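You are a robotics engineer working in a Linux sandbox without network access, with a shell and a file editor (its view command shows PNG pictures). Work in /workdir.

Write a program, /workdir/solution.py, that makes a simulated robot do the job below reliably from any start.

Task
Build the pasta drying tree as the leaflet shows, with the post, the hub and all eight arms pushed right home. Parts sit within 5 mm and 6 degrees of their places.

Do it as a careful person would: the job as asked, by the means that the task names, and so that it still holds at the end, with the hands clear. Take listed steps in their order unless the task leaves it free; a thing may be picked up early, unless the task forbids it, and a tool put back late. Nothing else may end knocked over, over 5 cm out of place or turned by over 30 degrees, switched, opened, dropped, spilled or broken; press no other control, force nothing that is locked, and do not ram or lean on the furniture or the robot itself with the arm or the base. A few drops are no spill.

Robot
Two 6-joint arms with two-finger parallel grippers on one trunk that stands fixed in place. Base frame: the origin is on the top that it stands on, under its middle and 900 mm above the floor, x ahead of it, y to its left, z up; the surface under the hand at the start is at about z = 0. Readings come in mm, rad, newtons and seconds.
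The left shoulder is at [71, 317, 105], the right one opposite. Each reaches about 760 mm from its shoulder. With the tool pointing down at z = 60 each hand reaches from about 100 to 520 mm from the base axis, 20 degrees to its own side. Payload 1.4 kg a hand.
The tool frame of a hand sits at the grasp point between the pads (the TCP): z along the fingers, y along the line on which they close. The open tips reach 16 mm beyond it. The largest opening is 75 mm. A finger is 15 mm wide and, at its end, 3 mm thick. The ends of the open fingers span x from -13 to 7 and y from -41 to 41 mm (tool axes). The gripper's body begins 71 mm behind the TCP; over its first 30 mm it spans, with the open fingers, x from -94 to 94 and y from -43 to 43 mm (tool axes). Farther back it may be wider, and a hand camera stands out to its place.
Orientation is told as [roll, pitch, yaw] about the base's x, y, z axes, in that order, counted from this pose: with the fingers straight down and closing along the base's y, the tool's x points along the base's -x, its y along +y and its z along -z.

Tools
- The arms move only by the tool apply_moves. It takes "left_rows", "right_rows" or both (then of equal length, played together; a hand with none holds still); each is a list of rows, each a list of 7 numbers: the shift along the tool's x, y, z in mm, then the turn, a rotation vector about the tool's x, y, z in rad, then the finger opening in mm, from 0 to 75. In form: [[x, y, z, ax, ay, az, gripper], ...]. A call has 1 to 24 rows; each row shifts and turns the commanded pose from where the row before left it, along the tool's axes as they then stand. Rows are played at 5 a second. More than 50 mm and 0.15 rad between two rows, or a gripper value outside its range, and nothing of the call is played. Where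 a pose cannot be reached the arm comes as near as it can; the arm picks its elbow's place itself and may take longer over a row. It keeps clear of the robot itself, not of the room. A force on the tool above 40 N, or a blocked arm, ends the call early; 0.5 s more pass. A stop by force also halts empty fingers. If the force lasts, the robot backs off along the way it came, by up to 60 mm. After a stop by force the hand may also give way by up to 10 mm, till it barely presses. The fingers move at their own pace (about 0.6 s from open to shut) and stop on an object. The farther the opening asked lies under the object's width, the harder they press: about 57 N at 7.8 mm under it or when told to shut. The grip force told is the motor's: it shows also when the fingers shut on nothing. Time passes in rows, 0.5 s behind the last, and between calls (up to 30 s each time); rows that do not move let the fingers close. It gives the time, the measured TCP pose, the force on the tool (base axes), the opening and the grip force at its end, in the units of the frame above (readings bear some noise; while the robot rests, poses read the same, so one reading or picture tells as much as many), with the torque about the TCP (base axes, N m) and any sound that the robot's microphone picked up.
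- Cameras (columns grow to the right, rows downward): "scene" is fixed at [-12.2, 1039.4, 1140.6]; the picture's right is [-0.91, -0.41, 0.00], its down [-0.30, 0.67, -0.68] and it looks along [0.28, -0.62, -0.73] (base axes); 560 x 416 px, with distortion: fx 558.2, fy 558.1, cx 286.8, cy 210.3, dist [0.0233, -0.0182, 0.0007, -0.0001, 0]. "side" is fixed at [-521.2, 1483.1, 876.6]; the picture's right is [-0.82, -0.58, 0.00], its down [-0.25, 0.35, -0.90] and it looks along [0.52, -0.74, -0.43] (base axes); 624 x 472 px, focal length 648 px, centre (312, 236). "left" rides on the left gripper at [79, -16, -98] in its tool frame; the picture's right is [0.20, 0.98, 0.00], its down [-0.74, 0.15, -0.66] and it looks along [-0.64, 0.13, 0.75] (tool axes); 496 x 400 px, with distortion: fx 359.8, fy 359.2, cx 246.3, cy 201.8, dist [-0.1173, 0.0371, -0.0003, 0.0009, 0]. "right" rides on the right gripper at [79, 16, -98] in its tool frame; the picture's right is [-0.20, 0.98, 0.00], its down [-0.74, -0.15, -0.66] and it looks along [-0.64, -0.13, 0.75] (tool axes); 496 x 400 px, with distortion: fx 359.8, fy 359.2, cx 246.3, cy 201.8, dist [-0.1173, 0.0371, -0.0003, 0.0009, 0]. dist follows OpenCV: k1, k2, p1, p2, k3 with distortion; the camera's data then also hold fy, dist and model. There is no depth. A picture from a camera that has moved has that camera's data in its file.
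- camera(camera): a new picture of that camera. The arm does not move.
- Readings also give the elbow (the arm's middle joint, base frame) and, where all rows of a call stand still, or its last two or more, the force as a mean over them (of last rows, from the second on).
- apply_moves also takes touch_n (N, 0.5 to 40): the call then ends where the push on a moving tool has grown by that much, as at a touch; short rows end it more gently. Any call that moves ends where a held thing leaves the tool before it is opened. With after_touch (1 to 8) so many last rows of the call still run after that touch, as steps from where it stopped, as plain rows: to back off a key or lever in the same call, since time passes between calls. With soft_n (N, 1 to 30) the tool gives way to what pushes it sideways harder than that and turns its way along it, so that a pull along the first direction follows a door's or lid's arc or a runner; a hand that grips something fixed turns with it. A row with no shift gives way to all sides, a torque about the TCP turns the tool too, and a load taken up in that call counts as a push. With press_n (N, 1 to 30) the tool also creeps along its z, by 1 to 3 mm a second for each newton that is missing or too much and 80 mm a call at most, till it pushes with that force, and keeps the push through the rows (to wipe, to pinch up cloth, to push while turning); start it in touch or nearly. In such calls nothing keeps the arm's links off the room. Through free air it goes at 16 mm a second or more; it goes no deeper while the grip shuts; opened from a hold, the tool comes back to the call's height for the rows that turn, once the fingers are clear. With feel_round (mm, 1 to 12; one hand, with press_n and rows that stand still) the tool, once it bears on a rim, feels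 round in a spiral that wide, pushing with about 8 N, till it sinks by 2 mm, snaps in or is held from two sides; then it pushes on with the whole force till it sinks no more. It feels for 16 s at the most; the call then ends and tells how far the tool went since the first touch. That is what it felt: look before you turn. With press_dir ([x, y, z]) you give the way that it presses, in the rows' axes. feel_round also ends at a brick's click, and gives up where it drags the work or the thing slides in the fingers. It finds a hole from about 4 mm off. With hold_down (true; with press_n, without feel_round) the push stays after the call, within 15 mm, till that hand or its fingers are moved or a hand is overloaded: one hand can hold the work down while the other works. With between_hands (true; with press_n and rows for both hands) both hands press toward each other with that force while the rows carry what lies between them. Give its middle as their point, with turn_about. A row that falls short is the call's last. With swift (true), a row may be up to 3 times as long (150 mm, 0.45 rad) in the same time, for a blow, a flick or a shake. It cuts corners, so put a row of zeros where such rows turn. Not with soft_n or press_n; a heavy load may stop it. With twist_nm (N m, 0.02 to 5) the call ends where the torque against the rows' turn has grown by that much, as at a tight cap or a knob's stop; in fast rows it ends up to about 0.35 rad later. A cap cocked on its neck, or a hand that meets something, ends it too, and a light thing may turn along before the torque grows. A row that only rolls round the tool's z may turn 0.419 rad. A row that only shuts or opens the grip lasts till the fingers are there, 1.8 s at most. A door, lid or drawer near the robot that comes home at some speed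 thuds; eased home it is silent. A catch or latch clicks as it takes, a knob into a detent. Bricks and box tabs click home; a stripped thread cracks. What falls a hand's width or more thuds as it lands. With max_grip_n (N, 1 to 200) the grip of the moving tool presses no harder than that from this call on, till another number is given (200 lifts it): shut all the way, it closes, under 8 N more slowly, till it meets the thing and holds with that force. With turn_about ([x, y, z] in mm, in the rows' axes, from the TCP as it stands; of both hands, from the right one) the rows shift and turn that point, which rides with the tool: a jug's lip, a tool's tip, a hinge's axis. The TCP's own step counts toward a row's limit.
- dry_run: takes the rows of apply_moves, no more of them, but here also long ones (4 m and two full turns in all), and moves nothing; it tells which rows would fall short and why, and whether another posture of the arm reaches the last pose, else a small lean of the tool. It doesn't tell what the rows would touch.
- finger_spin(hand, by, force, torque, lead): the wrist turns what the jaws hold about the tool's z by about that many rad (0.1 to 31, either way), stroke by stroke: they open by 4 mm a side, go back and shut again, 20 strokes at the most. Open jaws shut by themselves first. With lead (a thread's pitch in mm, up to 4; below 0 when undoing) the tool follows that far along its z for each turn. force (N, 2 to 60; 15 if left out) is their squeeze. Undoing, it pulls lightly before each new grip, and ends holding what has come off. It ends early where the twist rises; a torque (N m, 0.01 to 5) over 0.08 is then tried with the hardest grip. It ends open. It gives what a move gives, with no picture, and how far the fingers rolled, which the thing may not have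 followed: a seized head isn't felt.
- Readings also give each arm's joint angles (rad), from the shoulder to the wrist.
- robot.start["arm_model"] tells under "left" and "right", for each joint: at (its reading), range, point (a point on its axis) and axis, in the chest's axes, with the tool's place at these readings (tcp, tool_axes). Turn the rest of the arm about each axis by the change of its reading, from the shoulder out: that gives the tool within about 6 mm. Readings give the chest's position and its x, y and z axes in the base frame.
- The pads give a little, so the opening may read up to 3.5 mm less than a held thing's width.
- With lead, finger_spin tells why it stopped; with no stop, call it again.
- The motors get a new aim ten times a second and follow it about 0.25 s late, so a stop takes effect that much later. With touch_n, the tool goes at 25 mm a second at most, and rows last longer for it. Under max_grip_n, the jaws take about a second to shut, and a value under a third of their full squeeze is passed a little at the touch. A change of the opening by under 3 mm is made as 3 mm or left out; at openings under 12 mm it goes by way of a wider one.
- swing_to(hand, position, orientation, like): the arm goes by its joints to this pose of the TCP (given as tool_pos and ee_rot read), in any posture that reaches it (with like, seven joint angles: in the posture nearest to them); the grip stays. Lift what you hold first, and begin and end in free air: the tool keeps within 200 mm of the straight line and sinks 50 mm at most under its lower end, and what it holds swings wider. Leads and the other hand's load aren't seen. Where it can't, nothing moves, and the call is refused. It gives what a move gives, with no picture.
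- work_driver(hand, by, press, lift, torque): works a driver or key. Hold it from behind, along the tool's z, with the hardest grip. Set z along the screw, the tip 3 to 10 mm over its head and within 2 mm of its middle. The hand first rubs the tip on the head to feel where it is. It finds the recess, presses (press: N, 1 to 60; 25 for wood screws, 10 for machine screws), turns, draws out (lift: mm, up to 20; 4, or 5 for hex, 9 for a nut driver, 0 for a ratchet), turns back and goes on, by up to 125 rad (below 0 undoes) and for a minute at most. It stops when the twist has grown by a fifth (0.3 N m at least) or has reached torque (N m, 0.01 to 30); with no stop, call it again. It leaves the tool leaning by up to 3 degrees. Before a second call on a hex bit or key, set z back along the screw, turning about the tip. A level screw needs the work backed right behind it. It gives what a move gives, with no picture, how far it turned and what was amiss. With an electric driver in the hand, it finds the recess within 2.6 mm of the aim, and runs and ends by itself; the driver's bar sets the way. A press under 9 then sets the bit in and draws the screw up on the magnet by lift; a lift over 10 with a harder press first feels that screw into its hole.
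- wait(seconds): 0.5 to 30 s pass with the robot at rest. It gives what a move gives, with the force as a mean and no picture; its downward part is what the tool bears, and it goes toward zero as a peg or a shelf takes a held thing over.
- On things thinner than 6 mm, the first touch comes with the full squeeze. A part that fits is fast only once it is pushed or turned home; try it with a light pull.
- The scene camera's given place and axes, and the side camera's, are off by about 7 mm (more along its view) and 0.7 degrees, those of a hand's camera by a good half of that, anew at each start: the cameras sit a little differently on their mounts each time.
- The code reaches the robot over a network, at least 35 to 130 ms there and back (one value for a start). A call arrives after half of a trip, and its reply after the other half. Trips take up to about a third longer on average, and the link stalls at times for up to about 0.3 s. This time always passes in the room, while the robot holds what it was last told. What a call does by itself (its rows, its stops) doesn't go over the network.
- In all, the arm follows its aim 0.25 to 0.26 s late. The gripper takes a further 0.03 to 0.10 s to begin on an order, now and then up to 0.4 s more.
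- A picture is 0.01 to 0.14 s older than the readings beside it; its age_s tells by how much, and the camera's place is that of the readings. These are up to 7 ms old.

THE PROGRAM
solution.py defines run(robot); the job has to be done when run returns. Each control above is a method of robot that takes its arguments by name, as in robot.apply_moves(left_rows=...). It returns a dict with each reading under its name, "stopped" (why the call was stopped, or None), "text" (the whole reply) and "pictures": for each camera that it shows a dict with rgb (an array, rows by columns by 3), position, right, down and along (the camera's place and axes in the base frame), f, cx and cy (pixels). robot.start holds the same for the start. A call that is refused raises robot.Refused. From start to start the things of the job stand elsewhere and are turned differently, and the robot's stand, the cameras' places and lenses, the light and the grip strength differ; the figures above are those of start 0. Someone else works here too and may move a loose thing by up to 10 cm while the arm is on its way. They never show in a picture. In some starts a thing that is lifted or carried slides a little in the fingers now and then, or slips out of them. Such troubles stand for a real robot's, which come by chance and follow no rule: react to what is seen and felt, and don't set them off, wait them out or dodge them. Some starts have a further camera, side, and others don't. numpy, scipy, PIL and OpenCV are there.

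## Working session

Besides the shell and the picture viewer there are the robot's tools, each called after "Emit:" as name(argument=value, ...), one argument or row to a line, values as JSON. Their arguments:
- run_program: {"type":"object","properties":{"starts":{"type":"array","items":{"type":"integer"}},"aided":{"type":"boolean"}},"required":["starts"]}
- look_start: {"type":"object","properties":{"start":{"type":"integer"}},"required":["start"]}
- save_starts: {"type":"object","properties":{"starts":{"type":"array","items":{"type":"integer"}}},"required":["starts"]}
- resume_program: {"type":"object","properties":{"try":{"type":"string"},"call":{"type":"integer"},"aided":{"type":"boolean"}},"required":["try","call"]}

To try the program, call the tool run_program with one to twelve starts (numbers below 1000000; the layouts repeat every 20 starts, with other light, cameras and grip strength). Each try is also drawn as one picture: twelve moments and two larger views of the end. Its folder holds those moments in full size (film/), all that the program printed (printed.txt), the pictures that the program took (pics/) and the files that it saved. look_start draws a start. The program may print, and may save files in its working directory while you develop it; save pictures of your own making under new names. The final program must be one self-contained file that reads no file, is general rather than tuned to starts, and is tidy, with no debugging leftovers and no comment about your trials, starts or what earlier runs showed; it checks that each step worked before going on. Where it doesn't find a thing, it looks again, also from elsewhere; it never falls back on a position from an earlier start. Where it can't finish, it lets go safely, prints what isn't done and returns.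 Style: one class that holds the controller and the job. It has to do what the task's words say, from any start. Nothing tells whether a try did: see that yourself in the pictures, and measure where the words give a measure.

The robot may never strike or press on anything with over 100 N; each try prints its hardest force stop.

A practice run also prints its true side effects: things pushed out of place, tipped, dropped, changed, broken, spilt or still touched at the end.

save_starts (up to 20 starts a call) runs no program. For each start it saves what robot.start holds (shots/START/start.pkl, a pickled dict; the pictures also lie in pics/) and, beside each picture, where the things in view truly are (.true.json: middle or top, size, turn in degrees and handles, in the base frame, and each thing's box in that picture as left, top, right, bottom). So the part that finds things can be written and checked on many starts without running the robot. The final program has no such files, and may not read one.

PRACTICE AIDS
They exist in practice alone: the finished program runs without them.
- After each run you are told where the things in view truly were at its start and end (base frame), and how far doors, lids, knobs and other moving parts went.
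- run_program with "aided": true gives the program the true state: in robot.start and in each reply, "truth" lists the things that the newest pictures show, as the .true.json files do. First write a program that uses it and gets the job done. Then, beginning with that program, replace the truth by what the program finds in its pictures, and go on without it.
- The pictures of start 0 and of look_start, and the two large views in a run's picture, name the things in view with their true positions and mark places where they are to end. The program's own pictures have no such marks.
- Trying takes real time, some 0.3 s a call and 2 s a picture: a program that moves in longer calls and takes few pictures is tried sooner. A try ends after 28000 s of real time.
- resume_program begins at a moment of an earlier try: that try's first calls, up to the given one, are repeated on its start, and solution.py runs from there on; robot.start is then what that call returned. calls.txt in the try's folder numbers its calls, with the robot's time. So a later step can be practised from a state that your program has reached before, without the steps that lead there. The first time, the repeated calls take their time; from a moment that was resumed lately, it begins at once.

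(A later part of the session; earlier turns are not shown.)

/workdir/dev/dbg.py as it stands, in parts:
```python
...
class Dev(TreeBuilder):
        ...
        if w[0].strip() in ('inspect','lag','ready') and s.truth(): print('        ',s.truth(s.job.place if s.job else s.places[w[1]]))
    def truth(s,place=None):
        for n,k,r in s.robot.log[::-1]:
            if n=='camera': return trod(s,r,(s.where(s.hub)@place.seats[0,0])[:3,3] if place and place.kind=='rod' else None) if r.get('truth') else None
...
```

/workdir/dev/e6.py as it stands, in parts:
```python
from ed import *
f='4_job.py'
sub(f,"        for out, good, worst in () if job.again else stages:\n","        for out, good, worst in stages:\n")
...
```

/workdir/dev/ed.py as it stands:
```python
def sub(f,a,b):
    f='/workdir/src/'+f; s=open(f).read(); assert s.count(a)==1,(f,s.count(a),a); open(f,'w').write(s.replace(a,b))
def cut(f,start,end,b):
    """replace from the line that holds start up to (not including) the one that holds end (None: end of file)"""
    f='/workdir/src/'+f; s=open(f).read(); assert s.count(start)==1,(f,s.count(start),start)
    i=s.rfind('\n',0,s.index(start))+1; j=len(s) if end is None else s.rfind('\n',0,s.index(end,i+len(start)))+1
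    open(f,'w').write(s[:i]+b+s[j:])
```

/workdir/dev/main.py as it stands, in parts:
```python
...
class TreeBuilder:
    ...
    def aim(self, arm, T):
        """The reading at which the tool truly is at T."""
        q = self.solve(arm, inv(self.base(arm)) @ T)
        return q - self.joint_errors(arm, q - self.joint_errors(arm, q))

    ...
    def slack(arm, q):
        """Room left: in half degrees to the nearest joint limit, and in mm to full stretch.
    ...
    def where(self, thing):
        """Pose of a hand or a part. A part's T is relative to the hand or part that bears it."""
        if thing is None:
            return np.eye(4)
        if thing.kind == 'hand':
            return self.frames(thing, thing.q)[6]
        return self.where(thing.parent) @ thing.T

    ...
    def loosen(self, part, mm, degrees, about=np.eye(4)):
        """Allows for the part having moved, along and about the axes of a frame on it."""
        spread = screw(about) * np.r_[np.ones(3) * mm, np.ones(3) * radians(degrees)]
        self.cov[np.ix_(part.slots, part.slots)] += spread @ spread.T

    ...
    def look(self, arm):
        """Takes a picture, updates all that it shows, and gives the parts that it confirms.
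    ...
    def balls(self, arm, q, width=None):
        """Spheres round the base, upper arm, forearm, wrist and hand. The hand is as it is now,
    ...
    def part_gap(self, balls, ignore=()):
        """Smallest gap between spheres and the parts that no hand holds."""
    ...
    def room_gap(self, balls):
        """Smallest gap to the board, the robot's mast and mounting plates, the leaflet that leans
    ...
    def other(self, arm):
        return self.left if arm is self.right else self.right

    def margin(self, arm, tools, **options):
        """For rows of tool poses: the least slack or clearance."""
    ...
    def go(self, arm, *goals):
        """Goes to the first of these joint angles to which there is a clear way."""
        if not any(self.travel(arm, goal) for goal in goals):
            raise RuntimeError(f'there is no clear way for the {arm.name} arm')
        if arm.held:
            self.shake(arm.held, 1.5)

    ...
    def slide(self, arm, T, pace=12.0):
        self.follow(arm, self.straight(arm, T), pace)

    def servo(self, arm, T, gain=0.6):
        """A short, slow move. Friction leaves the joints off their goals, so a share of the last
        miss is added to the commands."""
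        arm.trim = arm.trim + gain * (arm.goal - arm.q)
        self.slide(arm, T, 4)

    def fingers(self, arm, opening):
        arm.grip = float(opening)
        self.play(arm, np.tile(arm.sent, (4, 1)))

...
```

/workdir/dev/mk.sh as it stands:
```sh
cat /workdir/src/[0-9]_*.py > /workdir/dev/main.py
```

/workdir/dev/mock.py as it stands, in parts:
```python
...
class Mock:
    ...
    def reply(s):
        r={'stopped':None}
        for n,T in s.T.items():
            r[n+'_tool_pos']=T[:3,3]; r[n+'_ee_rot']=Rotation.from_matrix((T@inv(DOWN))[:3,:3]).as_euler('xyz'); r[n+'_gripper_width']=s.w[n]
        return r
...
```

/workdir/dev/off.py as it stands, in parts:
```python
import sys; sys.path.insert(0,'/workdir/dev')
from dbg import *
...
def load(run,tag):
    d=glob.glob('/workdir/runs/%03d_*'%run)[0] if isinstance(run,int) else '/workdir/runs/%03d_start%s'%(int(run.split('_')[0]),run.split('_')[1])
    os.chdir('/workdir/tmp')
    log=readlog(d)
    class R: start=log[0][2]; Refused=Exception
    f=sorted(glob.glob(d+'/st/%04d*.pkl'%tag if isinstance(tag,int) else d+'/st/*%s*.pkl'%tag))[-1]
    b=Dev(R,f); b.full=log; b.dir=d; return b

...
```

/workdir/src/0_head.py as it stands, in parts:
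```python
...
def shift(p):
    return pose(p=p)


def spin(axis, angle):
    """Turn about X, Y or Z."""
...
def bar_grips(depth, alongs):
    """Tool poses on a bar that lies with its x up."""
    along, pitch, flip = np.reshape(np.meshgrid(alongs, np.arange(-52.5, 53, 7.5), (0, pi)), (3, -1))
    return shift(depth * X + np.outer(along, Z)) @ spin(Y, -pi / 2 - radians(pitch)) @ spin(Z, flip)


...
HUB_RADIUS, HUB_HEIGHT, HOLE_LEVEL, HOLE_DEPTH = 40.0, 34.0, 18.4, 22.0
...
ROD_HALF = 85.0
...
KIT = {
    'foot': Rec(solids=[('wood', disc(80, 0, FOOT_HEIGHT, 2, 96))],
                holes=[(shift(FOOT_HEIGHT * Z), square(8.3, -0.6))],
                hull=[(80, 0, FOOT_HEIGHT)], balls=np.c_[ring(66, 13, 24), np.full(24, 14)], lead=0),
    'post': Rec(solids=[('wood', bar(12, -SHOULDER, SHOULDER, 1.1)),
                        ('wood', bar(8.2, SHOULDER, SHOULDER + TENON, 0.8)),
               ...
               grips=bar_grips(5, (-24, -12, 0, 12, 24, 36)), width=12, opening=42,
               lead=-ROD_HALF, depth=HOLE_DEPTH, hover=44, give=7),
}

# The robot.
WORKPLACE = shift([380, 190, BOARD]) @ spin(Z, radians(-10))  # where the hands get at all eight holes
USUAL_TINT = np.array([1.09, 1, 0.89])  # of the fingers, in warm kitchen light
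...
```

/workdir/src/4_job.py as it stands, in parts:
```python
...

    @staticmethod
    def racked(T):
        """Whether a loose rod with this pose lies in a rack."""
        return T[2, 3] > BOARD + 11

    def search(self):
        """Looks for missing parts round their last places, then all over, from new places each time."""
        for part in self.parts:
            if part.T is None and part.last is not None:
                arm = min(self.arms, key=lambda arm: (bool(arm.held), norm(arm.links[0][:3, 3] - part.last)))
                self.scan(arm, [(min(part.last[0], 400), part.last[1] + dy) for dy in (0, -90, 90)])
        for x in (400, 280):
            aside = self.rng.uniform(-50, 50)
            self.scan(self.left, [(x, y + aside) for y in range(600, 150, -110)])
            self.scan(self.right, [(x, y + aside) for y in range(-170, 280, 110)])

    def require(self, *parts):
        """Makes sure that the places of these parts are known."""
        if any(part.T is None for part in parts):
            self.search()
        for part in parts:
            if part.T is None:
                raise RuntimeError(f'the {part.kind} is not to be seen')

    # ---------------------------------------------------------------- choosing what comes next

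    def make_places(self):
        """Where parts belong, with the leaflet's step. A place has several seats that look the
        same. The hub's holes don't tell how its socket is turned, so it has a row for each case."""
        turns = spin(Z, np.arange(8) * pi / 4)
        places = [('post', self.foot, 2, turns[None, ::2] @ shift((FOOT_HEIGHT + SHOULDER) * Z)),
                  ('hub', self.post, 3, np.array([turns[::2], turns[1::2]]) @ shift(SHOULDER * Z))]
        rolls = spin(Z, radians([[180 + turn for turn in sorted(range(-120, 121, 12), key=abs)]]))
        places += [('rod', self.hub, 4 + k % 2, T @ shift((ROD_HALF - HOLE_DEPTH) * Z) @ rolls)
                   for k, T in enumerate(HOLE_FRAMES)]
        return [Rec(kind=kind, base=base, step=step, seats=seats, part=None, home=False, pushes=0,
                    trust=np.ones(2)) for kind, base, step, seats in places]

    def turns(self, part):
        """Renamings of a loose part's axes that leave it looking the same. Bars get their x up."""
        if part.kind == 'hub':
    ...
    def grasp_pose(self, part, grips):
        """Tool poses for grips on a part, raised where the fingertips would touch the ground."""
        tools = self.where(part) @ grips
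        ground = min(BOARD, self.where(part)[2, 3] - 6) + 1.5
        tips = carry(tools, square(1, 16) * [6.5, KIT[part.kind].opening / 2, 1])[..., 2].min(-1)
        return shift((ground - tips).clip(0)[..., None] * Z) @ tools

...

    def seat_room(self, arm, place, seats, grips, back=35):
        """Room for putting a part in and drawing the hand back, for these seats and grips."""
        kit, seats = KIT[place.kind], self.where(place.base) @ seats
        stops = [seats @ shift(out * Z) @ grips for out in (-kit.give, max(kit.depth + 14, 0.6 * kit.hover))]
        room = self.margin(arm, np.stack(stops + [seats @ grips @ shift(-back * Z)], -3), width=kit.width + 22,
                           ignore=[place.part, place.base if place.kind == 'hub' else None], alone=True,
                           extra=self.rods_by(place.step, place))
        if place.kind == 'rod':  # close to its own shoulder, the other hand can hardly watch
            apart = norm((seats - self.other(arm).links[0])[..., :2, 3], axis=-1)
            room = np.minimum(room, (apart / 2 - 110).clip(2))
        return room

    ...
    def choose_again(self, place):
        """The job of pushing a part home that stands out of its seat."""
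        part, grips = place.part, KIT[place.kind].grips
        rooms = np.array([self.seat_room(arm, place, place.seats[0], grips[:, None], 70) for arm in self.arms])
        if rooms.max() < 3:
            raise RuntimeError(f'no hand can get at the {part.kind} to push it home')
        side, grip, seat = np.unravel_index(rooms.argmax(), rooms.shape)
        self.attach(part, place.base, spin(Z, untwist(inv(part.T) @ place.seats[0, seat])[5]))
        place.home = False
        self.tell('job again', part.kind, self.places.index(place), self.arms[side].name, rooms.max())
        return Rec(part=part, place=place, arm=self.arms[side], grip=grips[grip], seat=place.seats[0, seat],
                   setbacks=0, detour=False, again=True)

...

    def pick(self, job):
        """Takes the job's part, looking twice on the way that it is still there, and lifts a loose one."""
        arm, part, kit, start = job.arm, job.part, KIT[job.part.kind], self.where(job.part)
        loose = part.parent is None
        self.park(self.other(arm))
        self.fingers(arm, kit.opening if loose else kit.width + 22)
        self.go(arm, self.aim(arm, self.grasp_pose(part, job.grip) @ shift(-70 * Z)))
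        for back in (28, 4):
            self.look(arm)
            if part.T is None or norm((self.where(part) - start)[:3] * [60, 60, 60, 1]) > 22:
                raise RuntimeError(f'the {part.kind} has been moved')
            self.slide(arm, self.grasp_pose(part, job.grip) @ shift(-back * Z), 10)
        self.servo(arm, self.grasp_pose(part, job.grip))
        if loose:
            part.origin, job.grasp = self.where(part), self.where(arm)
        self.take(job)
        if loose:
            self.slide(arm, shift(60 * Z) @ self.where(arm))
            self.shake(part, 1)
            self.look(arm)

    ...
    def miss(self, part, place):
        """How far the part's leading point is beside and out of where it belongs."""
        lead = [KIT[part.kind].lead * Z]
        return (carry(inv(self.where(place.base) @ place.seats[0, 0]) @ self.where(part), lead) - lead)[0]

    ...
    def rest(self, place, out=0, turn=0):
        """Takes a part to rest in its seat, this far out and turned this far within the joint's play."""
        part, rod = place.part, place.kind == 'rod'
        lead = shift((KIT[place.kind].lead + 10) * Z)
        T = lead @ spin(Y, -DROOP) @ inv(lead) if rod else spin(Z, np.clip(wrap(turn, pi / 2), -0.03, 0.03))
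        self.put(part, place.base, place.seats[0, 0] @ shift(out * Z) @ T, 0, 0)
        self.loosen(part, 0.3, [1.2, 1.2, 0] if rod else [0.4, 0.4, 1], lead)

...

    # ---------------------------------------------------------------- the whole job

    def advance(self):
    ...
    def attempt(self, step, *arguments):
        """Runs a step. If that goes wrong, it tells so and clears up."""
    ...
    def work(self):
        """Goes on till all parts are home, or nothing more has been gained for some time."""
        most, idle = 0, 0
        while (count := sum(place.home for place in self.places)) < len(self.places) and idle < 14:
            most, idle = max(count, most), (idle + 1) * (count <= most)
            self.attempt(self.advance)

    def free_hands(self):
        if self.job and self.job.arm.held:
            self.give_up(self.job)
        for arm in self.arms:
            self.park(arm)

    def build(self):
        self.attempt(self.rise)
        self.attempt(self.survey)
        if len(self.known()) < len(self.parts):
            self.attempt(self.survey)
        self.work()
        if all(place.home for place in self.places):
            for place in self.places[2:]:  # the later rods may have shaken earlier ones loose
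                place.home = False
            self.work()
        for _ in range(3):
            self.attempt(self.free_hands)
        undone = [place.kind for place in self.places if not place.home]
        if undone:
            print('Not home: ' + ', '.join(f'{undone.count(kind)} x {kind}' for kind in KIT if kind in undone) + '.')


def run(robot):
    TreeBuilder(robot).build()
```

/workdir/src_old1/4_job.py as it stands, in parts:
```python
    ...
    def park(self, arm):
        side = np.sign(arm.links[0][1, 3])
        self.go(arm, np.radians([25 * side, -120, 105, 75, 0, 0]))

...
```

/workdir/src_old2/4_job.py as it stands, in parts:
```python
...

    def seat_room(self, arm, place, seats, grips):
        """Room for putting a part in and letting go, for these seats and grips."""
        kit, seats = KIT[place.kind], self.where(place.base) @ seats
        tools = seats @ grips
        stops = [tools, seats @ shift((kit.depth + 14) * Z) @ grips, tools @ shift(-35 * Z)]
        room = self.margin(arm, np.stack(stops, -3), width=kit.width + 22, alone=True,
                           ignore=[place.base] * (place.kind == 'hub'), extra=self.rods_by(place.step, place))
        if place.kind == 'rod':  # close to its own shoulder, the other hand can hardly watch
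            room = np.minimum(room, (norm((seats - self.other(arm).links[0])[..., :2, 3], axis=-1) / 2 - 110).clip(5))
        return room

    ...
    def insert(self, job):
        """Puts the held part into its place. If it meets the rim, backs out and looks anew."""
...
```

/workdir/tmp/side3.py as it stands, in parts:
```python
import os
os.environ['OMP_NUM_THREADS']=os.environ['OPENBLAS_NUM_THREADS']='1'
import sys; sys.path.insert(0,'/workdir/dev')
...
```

```bash
cd /workdir; cp -r src src_old7; cd dev; python - <<'E'
from ed import *
sub('0_head.py',"""               lead=-ROD_HALF, depth=HOLE_DEPTH, hover=44, give=7),
}
""","""               lead=-ROD_HALF, depth=HOLE_DEPTH, hover=44, give=7),
}
NUDGES = np.vstack([spin(Z, radians(roll)) @ bar_grips(3, (70, 55, 40, 25))  # round a seated rod
                    for roll in (0, -15, 15, -30, 30)])
""")
cut('4_job.py','    def pick(self, job):','        if loose:\n            part.origin','''    def reach(self, arm, part, grip, opening):
        """Brings the open fingers round a part, looking twice on the way that it is still there."""
        start = self.where(part)
        self.park(self.other(arm))
        self.fingers(arm, opening)
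        self.go(arm, self.aim(arm, self.grasp_pose(part, grip) @ shift(-70 * Z)))
        for back in (28, 4):
            self.look(arm)
            if part.T is None or norm((self.where(part) - start)[:3] * [60, 60, 60, 1]) > 22:
                raise RuntimeError(f'the {part.kind} has been moved')
            self.slide(arm, self.grasp_pose(part, grip) @ shift(-back * Z), 10)

    def pick(self, job):
        """Takes the job's part, and lifts a loose one."""
        arm, part, kit, loose = job.arm, job.part, KIT[job.part.kind], job.part.parent is None
        self.reach(arm, part, job.grip, kit.opening if loose else kit.width + 22)
        self.servo(arm, self.grasp_pose(part, job.grip))
''')
sub('4_job.py',"self.loosen(part, 0.3, [1.2, 1.2, 0] if rod","self.loosen(part, 0.3, [3, 1.2, 0] if rod")
sub('4_job.py',"""    # ---------------------------------------------------------------- the whole job
""",'''    def crooked(self, tolerance):
        """The places whose rod has its middle more than this to one side of the hole's axis."""
        self.tell('   aside', np.array([(inv(place.seats[0, 0]) @ place.part.T)[1, 3] for place in self.places[2:] if place.home]))
        return [place for place in self.places[2:]
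                if place.home and abs((inv(place.seats[0, 0]) @ place.part.T)[1, 3]) > tolerance]

    def straighten(self, place):
        """Swings a rod into line with its hole, between fingers that do not quite shut."""
        tools = self.where(place.part) @ NUDGES
        rooms = np.array([self.margin(arm, np.stack([tools, tools @ shift(-70 * Z)], 1), width=75, alone=True)
                          for arm in self.arms])
        merit = NUDGES[:, 2, 3] / 15 + 2 * abs(tools[:, 2, 2]) - 6 * abs(tools[:, 2, 1])
        side, best = np.unravel_index((rooms.clip(None, 16) + merit).argmax(), rooms.shape)
        self.tell('straighten', self.places.index(place), self.arms[side].name, rooms[side, best].round(1), NUDGES[best, 2, 3], tools[best, :3, 2], tools[best, 2, 1].round(2))
        if rooms[side, best] < 3:
            raise RuntimeError('no hand can get at the rod to straighten it')
        arm = self.arms[side]
        self.reach(arm, place.part, NUDGES[best], 75)
        self.rest(place)
        tool = self.where(place.part) @ NUDGES[best]
        for k in range(8):
            self.servo(arm, tool)
            if abs((inv(tool) @ self.where(arm))[1, 3]) < 0.6 + 0.1 * k:
                break
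        self.fingers(arm, KIT['rod'].width + 2)
        self.tell('   nudged', k, (inv(tool) @ self.where(arm))[:3, 3], arm.width, self.reply[arm.name + '_finger_force'])
        self.fingers(arm, 75)
        self.slide(arm, tool @ shift(-50 * Z))

    # ---------------------------------------------------------------- the whole job
''')
sub('4_job.py',"""    def free_hands(self):""",'''    def finish(self):
        """The holes have play, so the later rods may have shaken earlier ones loose or aside.
        All are checked again and put right, till a check finds nothing amiss."""
        for tolerance in (1.2, 1.8, 2, np.inf):
            self.loosen(self.hub, 0, 2 * Z)
            for place in self.places[2:]:
                place.home = False
            self.work()
            crooked = self.crooked(tolerance)
            if not crooked:
                return
            for place in crooked:
                self.attempt(self.straighten, place)

    def free_hands(self):''')
sub('4_job.py',"""            for place in self.places[2:]:  # the later rods may have shaken earlier ones loose
                place.home = False
            self.work()
        for _ in range(3):""","""            self.finish()
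        for _ in range(3):""")
sub('4_job.py',"""for kind in KIT if kind in undone) + '.')
""","""for kind in KIT if kind in undone) + '.')
        if crooked := self.crooked(3):
            print(f'Not straight: {len(crooked)} x rod.')
""")
E
sh mk.sh; cd ..; cat > tmp/side4.py <<'E'
import os
os.environ['OMP_NUM_THREADS']=os.environ['OPENBLAS_NUM_THREADS']='1'
import sys; sys.path.insert(0,'/workdir/dev')
from off import *
class Stop(Exception): pass
for run in [r for r in sorted(os.listdir('/workdir/runs')) if r[:3] in('040','042')]:
    b=load(run.replace('start','').lstrip('0'),'job'); out=[]
    def tell(*w): out.append('%s%.0f/%d/%.0f/%.0f'%(w[2][0],w[3],w[4],np.degrees(np.arccos(-w[5][2])),np.degrees(np.arcsin(w[6])))); raise Stop
    b.tell=tell; t=time.time()
    for pl in b.places[2:]:
        b.rest(pl)
    for pl in b.places[2:]:
        try: b.straighten(pl)
        except Stop: pass
    print(run,b.where(b.hub)[:2,3].round(),' '.join(out),'%.1f'%((time.time()-t)/8))
E
python tmp/side4.py
```

```text
040_start100 [368. 192.] l3/70/51/-30 l12/70/45/-30 l-1/70/40/30 l4/25/47/30 l10/25/49/-15 r18/55/42/15 r28/70/49/-15 l4/55/45/30 0.0
040_start101 [361. 178.] l5/70/51/-30 l12/70/45/-30 l5/70/45/-30 l-8/25/42/30 l2/25/49/-15 r25/40/42/30 r22/70/47/0 l4/55/45/30 0.0
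040_start102 [369. 188.] l4/70/51/-30 l12/70/45/-30 l-1/70/40/30 l-0/25/48/29 l8/25/49/-15 r22/70/42/30 r28/70/49/-14 l4/55/45/29 0.0
040_start103 [370. 199.] l-2/25/45/15 l12/70/45/-30 l9/70/45/-30 l-1/25/42/30 l9/25/49/-15 r21/70/42/30 r28/70/49/-15 l4/55/45/30 0.0
040_start104 [382. 188.] l5/70/51/-30 l12/70/45/-30 l9/70/45/-30 l10/25/48/30 l15/25/49/-15 r19/40/47/0 r28/70/49/-15 l4/55/45/30 0.0
040_start106 [354. 173.] l5/70/51/-30 l15/55/40/-30 l-3/70/40/-30 l4/25/47/30 l5/25/53/-30 r23/70/42/30 r28/70/49/-15 l4/55/45/30 0.0
040_start122 [367. 205.] l3/70/51/-30 l12/70/45/-30 l4/70/45/-29 l-4/25/42/29 l6/25/49/-15 r23/70/42/30 r28/70/49/-14 l4/55/45/29 0.0
040_start62 [373. 182.] l4/70/51/-29 l12/70/45/-29 l-2/70/41/30 l4/25/47/30 l11/25/53/-29 r17/55/42/15 r28/70/49/-15 l2/55/45/30 0.0
042_start102 [378. 191.] l-0/25/43/-0 l12/70/45/-30 l2/70/45/-30 l2/25/48/30 l10/25/49/-15 r22/70/42/30 r28/70/49/-15 l4/55/45/30 0.0
042_start103 [335. 222.] l5/70/45/-15 l12/70/46/-30 l-0/70/40/-30 r-16/70/35/-0 l-10/25/49/-15 r19/70/42/30 r28/70/49/-15 l4/55/45/30 0.0
042_start105 [371. 191.] l5/70/51/-30 l15/55/40/-30 l9/70/45/-30 l8/25/42/30 l13/25/49/-15 r28/70/42/30 r28/70/49/-15 l3/55/45/30 0.0
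042_start107 [378. 194.] l3/70/51/-30 l12/70/45/-30 l11/70/45/-30 l4/25/42/30 l14/25/49/-15 r22/70/48/30 r28/70/49/-15 l4/55/45/30 0.0
042_start110 [383. 192.] l-10/70/57/-30 l12/70/45/-30 l12/70/45/-29 l5/25/42/29 l15/25/49/-15 r25/70/42/30 r28/70/49/-14 l4/55/45/29 0.0
042_start111 [372. 190.] l2/70/51/-30 l12/70/45/-30 l9/70/45/-30 l-3/25/42/30 l7/25/49/-15 r22/70/42/30 r28/70/49/-15 l4/55/45/30 0.0
042_start113 [375. 194.] l1/70/51/-30 l12/70/45/-30 l8/70/45/-30 l2/25/42/30 l12/25/49/-15 r17/70/42/30 r28/70/49/-15 l4/55/45/30 0.0
042_start114 [374. 190.] l-0/40/45/-15 l12/70/45/-30 l12/70/45/-30 l-2/25/42/30 l5/25/47/-0 r19/70/42/30 r28/70/49/-15 l8/70/45/30 0.0
```

```bash
cd /workdir; cat > tmp/side5.py <<'E'
import os
os.environ['OMP_NUM_THREADS']=os.environ['OPENBLAS_NUM_THREADS']='1'
import sys; sys.path.insert(0,'/workdir/dev')
from off import *
def grips(roll,alongs):
    along,pitch,flip=np.reshape(np.meshgrid(alongs,np.arange(-90,91,7.5),(0,pi)),(3,-1))
    return spin(Z,radians(roll))@shift(3*X+np.outer(along,Z))@spin(Y,-pi/2-radians(pitch))@spin(Z,flip),along,pitch
W,B=eval(sys.argv[1])
for run in ['040_start100','040_start106','042_start103','042_start110']:
    b=load(run.replace('start','').lstrip('0'),'job'); print(run,b.where(b.hub)[:2,3].round())
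    for pl in b.places[2:]: b.rest(pl)
    for pl in b.places[2:]:
        T=b.where(pl.part); out=[]
        for roll in (0,12,24,36,48):
            best=(-99,)
            for s in (-1,1):
                G,along,pitch=grips(s*roll,(75,60,45,30,15,0)); tools=T@G
                for arm in b.arms:
                    r=b.margin(arm,np.stack([tools,tools@shift(-B*Z)],1),width=W,alone=True); m=r.clip(None,12)+along/40; k=m.argmax()
                    best=max(best,(m[k],'%s%3.0f/%2d/%3.0f'%(arm.name[0],r[k],along[k],pitch[k])))
            out.append(best[1])
        print('  az %4.0f'%np.degrees(np.arctan2(T[1,2],T[0,2])),' | '.join(out))
E
python tmp/side5.py "(75,40)"
```

```text
040_start100 [368. 192.]
  az   -7 r -0/60/-90 | l -2/ 0/-38 | l -1/ 0/-38 | l  5/75/-38 | l  2/75/-38
  az   38 l -9/ 0/-38 | l  5/75/-38 | l 16/75/-30 | l 18/75/-30 | l 15/75/-22
  az   83 r -3/15/-75 | r-16/60/-90 | l -0/75/-30 | l 18/75/-30 | l 15/75/-22
  az  128 r -0/15/-90 | l  6/ 0/ 60 | l 13/15/ 45 | l 15/60/ 38 | l 16/75/ 30
  az  173 l 18/30/ 60 | l 14/45/ 52 | l 16/45/ 52 | l 17/45/ 52 | r 18/75/-15
  az -142 r 13/60/ 52 | r 13/75/ 45 | r 27/75/ 38 | r 28/75/ 30 | r 16/75/ 30
  az  -97 r 24/75/ 52 | r 28/75/ 60 | r 27/75/ 38 | r 28/75/ 30 | r 17/75/ 68
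  az  -52 l -5/ 0/-38 | l  3/ 0/-30 | l  4/30/-30 | l 10/30/-22 | r 15/75/-22
040_start106 [354. 173.]
  az   -8 l  0/60/-38 | l  1/75/-38 | l  6/75/-38 | l  5/75/-38 | l  2/75/-38
  az   37 l -1/15/-90 | l  5/75/-38 | l 16/75/-30 | l 18/75/-30 | l 15/75/-22
  az   82 r-16/75/-90 | r-16/75/-90 | r -1/45/-75 | l 18/75/-30 | l 15/75/-22
  az  127 r-16/75/-82 | l  5/ 0/ 60 | l 14/15/ 45 | l 14/60/ 38 | l 14/30/ 45
  az  172 l 20/ 0/ 60 | l 13/30/ 60 | l 13/30/ 45 | l 12/30/ 45 | r 18/75/-15
  az -143 r 21/30/ 52 | r 20/45/ 45 | r 22/75/ 38 | r 26/75/ 30 | r 16/75/ 30
  az  -98 r 21/75/ 52 | r 28/75/ 60 | r 24/75/ 38 | r 28/75/ 68 | r 23/75/ 68
  az  -53 l -5/ 0/-38 | l  7/ 0/-30 | l  5/45/-30 | l  7/30/-22 | r 15/75/-22
042_start103 [335. 222.]
  az   -2 l  2/ 0/-30 | l  5/75/-38 | l  6/75/-38 | l  5/75/-38 | l  8/75/-30
  az   43 l -4/ 0/-38 | l  5/75/-38 | l 17/75/-30 | l 18/75/-30 | l 15/75/-22
  az   88 r-16/75/ -8 | r -0/ 0/-75 | l  1/75/-30 | l 18/75/-30 | l 15/75/-22
  az  133 r-16/75/-22 | r -1/15/-90 | l  7/ 0/ 45 | l 13/30/ 38 | l 11/ 0/ 38
  az  178 l  7/ 0/ 60 | l 17/ 0/ 52 | l 16/ 0/ 52 | l 13/ 0/ 52 | r 18/75/-15
  az -137 r 13/30/ 52 | r 13/45/ 52 | r 17/75/ 38 | r 19/75/ 30 | r 16/75/ 30
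  az  -92 r 28/75/ 60 | r 28/75/ 52 | r 28/75/ 68 | r 28/75/ 68 | r 18/75/ 68
  az  -47 l -5/ 0/-38 | l  7/ 0/-30 | l  7/ 0/-22 | l  9/30/-22 | r 15/75/-22
042_start110 [383. 192.]
  az  -11 l -5/ 0/-38 | l -2/ 0/-38 | l -1/ 0/-38 | l  4/75/-38 | l  2/75/-38
  az   34 l -9/ 0/-38 | l  5/75/-38 | l 13/75/-30 | l 18/75/-30 | l 15/75/-22
  az   79 r-17/75/ -8 | r-14/15/-75 | l 10/75/-30 | l 18/75/-30 | l 15/75/-22
  az  124 r-17/75/-22 | l  1/ 0/ 60 | l 15/15/ 45 | l 14/75/ 30 | l 15/75/ 15
  az  169 l 17/45/ 60 | l 13/60/ 52 | l 12/60/ 52 | l 13/45/ 60 | r 18/75/-15
  az -146 r 19/60/ 52 | r 15/75/ 45 | r 21/75/ 38 | r 28/75/ 30 | r 16/75/ 30
  az -100 r 26/75/ 52 | r 28/75/ 60 | r 28/75/ 60 | r 28/75/ 30 | r 25/75/ 68
  az  -55 l -5/ 0/-38 | l  7/ 0/-30 | l  5/45/-30 | l 11/30/-22 | r 15/75/-22
```

```bash
cd /workdir; cat > tmp/side6.py <<'E'
import os
os.environ['OMP_NUM_THREADS']=os.environ['OPENBLAS_NUM_THREADS']='1'
import sys; sys.path.insert(0,'/workdir/dev')
from off import *
def grips(roll,alongs,depth):
    along,pitch,flip=np.reshape(np.meshgrid(alongs,np.arange(-90,91,3.75),(0,pi)),(3,-1))
    return spin(Z,radians(roll))@shift(depth*X+np.outer(along,Z))@spin(Y,-pi/2-radians(pitch))@spin(Z,flip),along,pitch,flip
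W,B,D=eval(sys.argv[1])
for run in ['040_start100','042_start110']:
    b=load(run.replace('start','').lstrip('0'),'job'); print(run,b.where(b.hub)[:2,3].round(),b.bench)
    for pl in b.places[2:]: b.rest(pl)
    for pl in b.places[2:]:
        T=b.where(pl.part); az=np.degrees(np.arctan2(T[1,2],T[0,2]))
        if not -70<az<135: continue
        for roll in (0,12,24,36):
            best=(-99,)
            for s in (-1,1):
                G,along,pitch,flip=grips(s*roll,(72,60,45,30,15,0,-20),D); tools=T@G
                for arm in b.arms:
                    TT=np.stack([tools,tools@shift(-B*Z)],1)
                    r=b.margin(arm,TT,width=W,alone=True); m=r.clip(None,12)+along/40; k=m.argmax()
                    q=b.aim(arm,TT[k]); base,upper,*outer=b.balls(arm,q,width=W); mv=np.concatenate(outer,-2)
                    best=max(best,(m[k],'%s%3.0f/%2d/%3.0f flip%d roll %d'%(arm.name[0],r[k],along[k],pitch[k],flip[k],s*roll)+' slack %s room %s part %s own %s q %s'%(b.slack(arm,q).round(),b.room_gap(mv).round(),b.part_gap(mv,[pl.part]).round(),b.part_gap(mv,[p for p in b.parts if p is not pl.part]).round(),np.degrees(q[0]).round())))
            print('  az %4.0f'%az,best[1])
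print(np.degrees(b.left.limits).round())
E
python tmp/side6.py "(46,30,6)"
```

```text
040_start100 [368. 192.] [[   0.   -249.54]
 [ 529.15  696.69]]
  az   -7 l  9/-20/-34 flip3 roll 0 slack [28. 15.] room [126. 126.] part [ 9. 26.] own [13. 21.] q [-19. -73.  40.  88.   9. -11.]
  az   -7 l 10/-20/-34 flip3 roll -12 slack [37. 25.] room [120. 119.] part [10. 21.] own [13. 21.] q [-13. -75.  45.  83.  -5. -13.]
  az   -7 l 10/-20/-30 flip3 roll -24 slack [32. 19.] room [113. 111.] part [10. 15.] own [13. 22.] q [ -8. -73.  43.  86. -19. -15.]
  az   -7 l  7/ 0/-26 flip3 roll -36 slack [19.  7.] room [97. 97.] part [ 7. 14.] own [13. 22.] q [ -3. -64.  32.  90. -33. -15.]
  az   38 l -2/-20/-34 flip0 roll 0 slack [-1. -2.] room [129. 132.] part [-17.   4.] own [13. 21.] q [-28. -82.  62.  94.  36. 119.]
  az   38 l 10/-20/-34 flip3 roll -12 slack [25. 11.] room [120. 122.] part [10. 21.] own [13. 21.] q [-14. -80.  50.  89.  24. -50.]
  az   38 l 13/72/-30 flip3 roll -24 slack [25. 19.] room [109. 110.] part [15. 24.] own [13. 22.] q [  2. -70.  37.  84.   5. -42.]
  az   38 l 13/72/-30 flip3 roll -36 slack [57. 55.] room [119. 120.] part [17. 25.] own [13. 22.] q [  6. -79.  55.  68.  -6. -46.]
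  az   83 r -5/-20/-68 flip3 roll 0 slack [-5. 14.] room [87. 68.] part [-18.  -4.] own [13. 16.] q [ 55. -38.   5.  47.  28.  -9.]
  az   83 r-18/72/-11 flip3 roll 12 slack [-18. -18.] room [92. 95.] part [-28. -27.] own [26. 40.] q [ 61. -32.  -1. 107.  19. -21.]
  az   83 l  3/72/-30 flip0 roll -24 slack [20.  3.] room [116. 118.] part [ 5. 10.] own [13. 22.] q [-13. -89.  69.  92.  39.  84.]
  az   83 l 13/72/-30 flip3 roll -36 slack [52. 38.] room [111. 111.] part [17. 25.] own [13. 22.] q [   3. -102.   77.   76.   29.  -79.]
  az  128 l 11/-20/ 64 flip0 roll 0 slack [36. 12.] room [104. 116.] part [23. 43.] own [11. 17.] q [  12. -108.   83.   84.  -49.   46.]
  az  128 l 13/ 0/ 60 flip0 roll -12 slack [36. 14.] room [108. 113.] part [37. 54.] own [13. 17.] q [  12. -114.   85.   84.  -42.   54.]
  az  128 l 13/30/ 49 flip0 roll -24 slack [30. 13.] room [ 98. 106.] part [51. 68.] own [13. 19.] q [   7. -119.   85.   87.  -26.   59.]
  az  128 l 13/72/ 34 flip0 roll -36 slack [28. 14.] room [83. 80.] part [49. 65.] own [13. 21.] q [  -1. -125.   87.   88.   -3.   60.]
  az  -52 l  3/-20/-38 flip3 roll 0 slack [32. 19.] room [126. 124.] part [ 3. 24.] own [13. 21.] q [-19. -76.  45.  86. -21.  24.]
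  az  -52 l 12/-20/-30 flip3 roll 12 slack [25. 12.] room [133. 133.] part [14. 22.] own [13. 22.] q [-26. -75.  42.  89.  -4.  25.]
  az  -52 l 13/ 0/-26 flip3 roll 24 slack [29. 16.] room [128. 138.] part [13. 26.] own [13. 22.] q [-33. -72.  39.  87.  11.  25.]
  az  -52 l 13/15/-22 flip3 roll 36 slack [29. 22.] room [114. 124.] part [15. 23.] own [13. 22.] q [-39. -69.  39.  84.  27.  26.]
042_start110 [383. 192.] [[   0.   -300.65]
 [ 531.44  644.3 ]]
  az  -11 l  9/-20/-34 flip3 roll 0 slack [30. 21.] room [124. 124.] part [ 9. 26.] own [13. 21.] q [-18. -73.  40.  83.   4.  -8.]
  az  -11 l 12/-20/-30 flip3 roll -12 slack [22. 12.] room [116. 114.] part [17. 22.] own [13. 22.] q [-12. -70.  35.  88. -10.  -9.]
  az  -11 l 10/-20/-30 flip3 roll -24 slack [31. 21.] room [110. 107.] part [10. 15.] own [13. 22.] q [ -7. -72.  40.  84. -24. -11.]
  az  -11 l  4/72/-38 flip3 roll -36 slack [7. 5.] room [93. 86.] part [7. 4.] own [13. 21.] q [ -4. -54.  20.  77. -34. -21.]
  az   34 l -0/60/-41 flip3 roll 0 slack [ 9. -0.] room [106. 106.] part [ -5. -10.] own [11. 20.] q [-10. -61.  23.  91.  30. -36.]
  az   34 l 11/-20/-30 flip3 roll -12 slack [26. 11.] room [117. 118.] part [17. 22.] own [13. 22.] q [-11. -78.  45.  89.  16. -46.]
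  az   34 l 13/72/-30 flip3 roll -24 slack [21. 15.] room [103. 104.] part [15. 24.] own [13. 22.] q [  2. -68.  34.  81.  -0. -39.]
  az   34 l 13/72/-30 flip3 roll -36 slack [52. 49.] room [98. 95.] part [17. 25.] own [13. 22.] q [  7. -77.  52.  65. -11. -43.]
  az   79 r -0/30/-82 flip3 roll 0 slack [-0. 23.] room [114. 117.] part [-22. -21.] own [-6.  4.] q [ 56. -32.   8.  21.  23.  -1.]
  az   79 l-15/72/-45 flip0 roll -12 slack [  6. -15.] room [120. 125.] part [-3. -6.] own [-13.   8.] q [-16. -79.  64.  99.  50.  82.]
  az   79 l 13/72/-30 flip3 roll -24 slack [29. 14.] room [104. 114.] part [15. 24.] own [13. 22.] q [  4. -90.  59.  87.  27. -75.]
  az   79 l 13/72/-30 flip3 roll -36 slack [64. 51.] room [108. 108.] part [17. 25.] own [13. 22.] q [   6. -102.   77.   70.   23.  -74.]
  az  124 l  8/-20/ 68 flip0 roll 0 slack [37.  8.] room [113. 115.] part [23. 43.] own [ 8. 16.] q [  17. -106.   82.   83.  -59.   54.]
  az  124 l 13/-20/ 49 flip0 roll -12 slack [31. 14.] room [105. 107.] part [22. 39.] own [13. 19.] q [   3. -106.   75.   86.  -32.   53.]
  az  124 l 12/30/ 41 flip0 roll -24 slack [28. 12.] room [ 98. 103.] part [48. 64.] own [13. 20.] q [   5. -114.   79.   88.  -23.   62.]
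  az  124 l 13/72/ 22 flip0 roll -36 slack [27. 13.] room [ 99. 102.] part [39. 56.] own [13. 22.] q [  -7. -120.   83.   88.    6.   58.]
  az  -55 l  6/-20/-34 flip3 roll 0 slack [22.  6.] room [126. 123.] part [ 9. 26.] own [13. 21.] q [-19. -72.  37.  91. -23.  27.]
  az  -55 l 13/-20/-30 flip3 roll 12 slack [32. 18.] room [131. 130.] part [14. 22.] own [13. 22.] q [-25. -76.  43.  86.  -9.  28.]
  az  -55 l 13/ 0/-26 flip3 roll 24 slack [33. 25.] room [139. 139.] part [13. 26.] own [13. 22.] q [-33. -74.  42.  82.   7.  28.]
  az  -55 l 13/30/-22 flip3 roll 36 slack [26. 19.] room [138. 140.] part [16. 27.] own [13. 22.] q [-40. -68.  37.  81.  23.  28.]
[[-173. -178.    8.  -74.  -78. -118.]
 [ 148.   28.  161.  102.   78.  118.]]
```

```bash
cd /workdir/dev; python - <<'E'
from ed import *
cut('0_head.py','NUDGES = ','# The robot.','''ROD_PIVOT = shift((10 - ROD_HALF) * Z)  # about which a rod swings in its hole
NUDGES = np.vstack([spin(Z, radians(roll)) @ bar_grips(6, (72, 55, 38, 20, 0, -20))
                    for roll in range(-36, 37, 12)])

''')
cut('4_job.py','    def reach(self, arm, part, grip, opening):','            self.look(arm)','''    def reach(self, arm, part, grip, opening):
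        """Brings the open fingers round a part, looking twice on the way that it is still there."""
        start, away = self.where(part), 35 if part.parent else 70
        self.park(self.other(arm))
        self.fingers(arm, opening)
        self.go(arm, self.aim(arm, self.grasp_pose(part, grip) @ shift(-away * Z)))
        for back in (0.4 * away, 4):
''')
sub('4_job.py',"""* Z), 10)

    def pick""","""* Z), 10)
        self.servo(arm, self.grasp_pose(part, grip))

    def pick""")
sub('4_job.py',"""kit.width + 22)
        self.servo(arm, self.grasp_pose(part, job.grip))
""","""kit.width + 22)
""")
sub('4_job.py',"def seat_room(self, arm, place, seats, grips, back=35):","def seat_room(self, arm, place, seats, grips):")
sub('4_job.py',"seats @ grips @ shift(-back * Z)]","seats @ grips @ shift(-35 * Z)]")
sub('4_job.py',"place.seats[0], grips[:, None], 70)","place.seats[0], grips[:, None])")
cut('4_job.py','    def crooked(self, tolerance):','    # ---------------------------------------------------------------- the whole job','''    @staticmethod
    def aside(place):
        """How far the middle of a seated rod is to one side of its hole's axis."""
        return (inv(place.seats[0, 0]) @ place.part.T)[1, 3]

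    def crooked(self, tolerance):
        self.tell('   aside', np.array([self.aside(place) for place in self.places[2:] if place.home]))
        return [place for place in self.places[2:] if place.home and abs(self.aside(place)) > tolerance]

    def choose_nudge(self, rod):
        """A hand and a grip for steering a seated rod: far out on it, with the fingers closing level."""
        tools = self.where(rod) @ NUDGES
        ways = np.stack([tools, tools @ shift(-35 * Z)], 1)
        rooms = np.array([self.margin(arm, ways, width=46, alone=True) for arm in self.arms])
        merit = rooms.clip(None, 11) + NUDGES[:, 2, 3] / 20 - 5 * tools[:, 2, 1] ** 2 + rooms.clip(0) / 50
        side, best = np.unravel_index(np.where(rooms > 4, merit, -99).argmax(), rooms.shape)
        self.tell('straighten', [place.part for place in self.places].index(rod), self.arms[side].name, rooms[side, best].round(1), NUDGES[best, 2, 3], tools[best, :3, 2], tools[best, 2, 1].round(2))
        if rooms[side, best] <= 4:
            raise RuntimeError('no hand can get at the rod to straighten it')
        return self.arms[side], NUDGES[best]

    def straighten(self, place):
        """Swings a rod into line with its hole, between fingers that do not quite shut."""
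        rod, (arm, grip) = place.part, self.choose_nudge(place.part)
        self.reach(arm, rod, grip, 46)
        self.fingers(arm, KIT['rod'].width + 2)
        pivot = self.where(rod) @ ROD_PIVOT
        for _ in range(3):
            aside = self.aside(place)
            self.tell('   nudge', round(aside, 2), arm.width, self.reply[arm.name + '_finger_force'])
            if abs(aside) < 0.8:
                break
            pivot = pivot @ spin(X, (aside + 0.5 * np.sign(aside)) / -ROD_PIVOT[2, 3])
            tool = pivot @ inv(ROD_PIVOT) @ grip
            for k in range(8):
                self.servo(arm, tool)
                if abs((self.where(arm) - tool)[:3, 3] @ pivot[:3, 1]) < 0.5 + 0.1 * k:
                    break
            self.rest(place, self.miss(rod, place)[2])
            self.look(arm)
            self.tell('   nudged', k, (self.where(arm) - tool)[:3, 3] @ pivot[:3, :3], round(self.aside(place), 2))
        self.fingers(arm, 46)
        self.slide(arm, self.where(arm) @ shift(-35 * Z), 6)

''')
E
sh mk.sh; cd ..; python tmp/side4.py
```

```text
040_start100 [368. 192.] l6/72/54/-36 l13/72/42/-24 l14/72/36/-35 l13/72/46/35 l12/55/48/-12 r13/72/41/12 r13/72/47/0 l13/20/45/35 0.1
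040_start101 [361. 178.] l6/72/54/-36 l13/72/42/-24 l14/72/36/36 l13/38/46/35 l13/38/48/-12 r13/55/39/24 r13/72/47/0 l10/72/49/35 0.1
040_start102 [369. 188.] l6/72/54/-36 l13/72/42/-24 l14/72/36/35 l13/55/46/35 l12/55/51/-24 r13/72/41/12 r13/72/47/0 l13/20/45/35 0.1
040_start103 [370. 199.] l6/72/54/-36 l13/72/42/-24 l14/72/36/-35 l11/72/42/35 l13/55/48/-12 r12/72/41/12 r13/72/47/0 l10/72/49/35 0.1
040_start104 [382. 188.] l13/-20/37/-12 l13/72/42/-24 l14/72/36/-35 l13/72/42/35 l13/55/48/-12 r13/72/47/0 r13/72/47/0 l13/20/45/36 0.1
040_start106 [354. 173.] l13/-20/37/-12 l13/72/42/-24 l14/72/36/-35 l11/72/46/35 l12/38/45/-24 r13/72/39/24 r13/72/47/0 l13/20/45/35 0.1
040_start122 [367. 205.] l6/72/54/-36 l13/72/42/-24 l14/72/36/35 l13/55/46/35 l13/38/48/-12 r13/72/41/12 r13/72/47/0 l13/20/45/35 0.1
040_start62 [373. 182.] l6/72/54/-35 l13/72/42/-24 l14/72/36/-35 l12/72/46/36 l13/55/51/-24 r13/72/42/12 r13/72/48/0 l13/20/45/36 0.1
042_start102 [378. 191.] l6/72/54/-36 l13/72/42/-24 l14/72/36/35 l12/72/46/35 l13/55/48/-12 r13/72/41/12 r13/72/47/0 l13/20/45/35 0.1
042_start103 [335. 222.] l13/-20/37/-12 l13/72/42/-24 l14/72/36/36 l12/38/46/36 l10/20/48/-12 r13/72/39/24 r13/72/48/-12 l13/20/45/36 0.1
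042_start105 [371. 191.] l13/-20/37/-12 l13/72/42/-24 l14/72/36/-35 l13/72/42/35 l13/55/48/-12 r13/72/41/12 r13/72/47/0 l13/20/45/35 0.1
042_start107 [378. 194.] l13/-20/37/-12 l13/72/42/-24 l10/72/42/-24 l13/72/42/35 l13/55/48/-12 r13/72/41/12 r13/72/47/-0 l13/20/45/35 0.1
042_start110 [383. 192.] l10/-20/42/-24 l13/72/42/-24 l11/72/42/-24 l13/72/42/35 l13/55/48/-12 r11/72/47/0 r13/72/47/0 l13/20/45/35 0.1
042_start111 [372. 190.] l6/72/54/-36 l13/72/42/-24 l14/72/36/-36 l13/55/42/35 l12/55/48/-12 r13/72/39/24 r13/72/47/0 l10/72/49/35 0.1
042_start113 [375. 194.] l6/72/54/-36 l13/72/42/-24 l14/72/36/-35 l12/72/42/35 l13/55/48/-12 r13/72/41/12 r13/72/47/0 l13/20/45/35 0.1
042_start114 [374. 190.] l10/-20/42/-24 l13/72/45/-36 l12/72/42/-24 l12/72/42/35 l11/55/47/-0 r12/72/39/24 r13/72/47/0 l10/72/49/35 0.1
```

```bash
cd /workdir; python - <<'E'
s=open('dev/dbg.py').read()
s=s.replace("""    def truth(s,place=None):""","""        if w[0].strip() in ('aside','nudged','straighten'): s.sides()
    def sides(s):
        t=[r['truth'] for n,k,r in s.robot.log[-12:] if n=='camera' and r.get('truth') and any(x['name'].endswith('hub') for x in r['truth'])]
        if not t: return
        t=t[-1]; hub=[x for x in t if x['name'].endswith('hub')][0]; h=np.array(hub['centre']); y=hub['yaw']; H=s.where(s.hub); out=[]
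        for pl in s.places[2:]:
            c=h+(H@pl.seats[0,0])[:3,3]-H[:3,3]-30*Z
            x=[x for x in t if x['name']=='drying arm' and norm(x['centre']-c)<25]
            if not x: out.append('   ?'); continue
            d=np.array(x[0]['centre'])-h; a=np.degrees(np.arctan2(d[1],d[0])); out.append('%+.1f'%-(np.radians((a-y+22.5)%45-22.5)*np.hypot(*d[:2])))
        print('      TRUE',' '.join(out),'hub',h,y)
    def truth(s,place=None):""")
open('dev/dbg.py','w').write(s)
E
sh dev/mk.sh; cp dev/full.py solution.py
```

```text
(no output)
```

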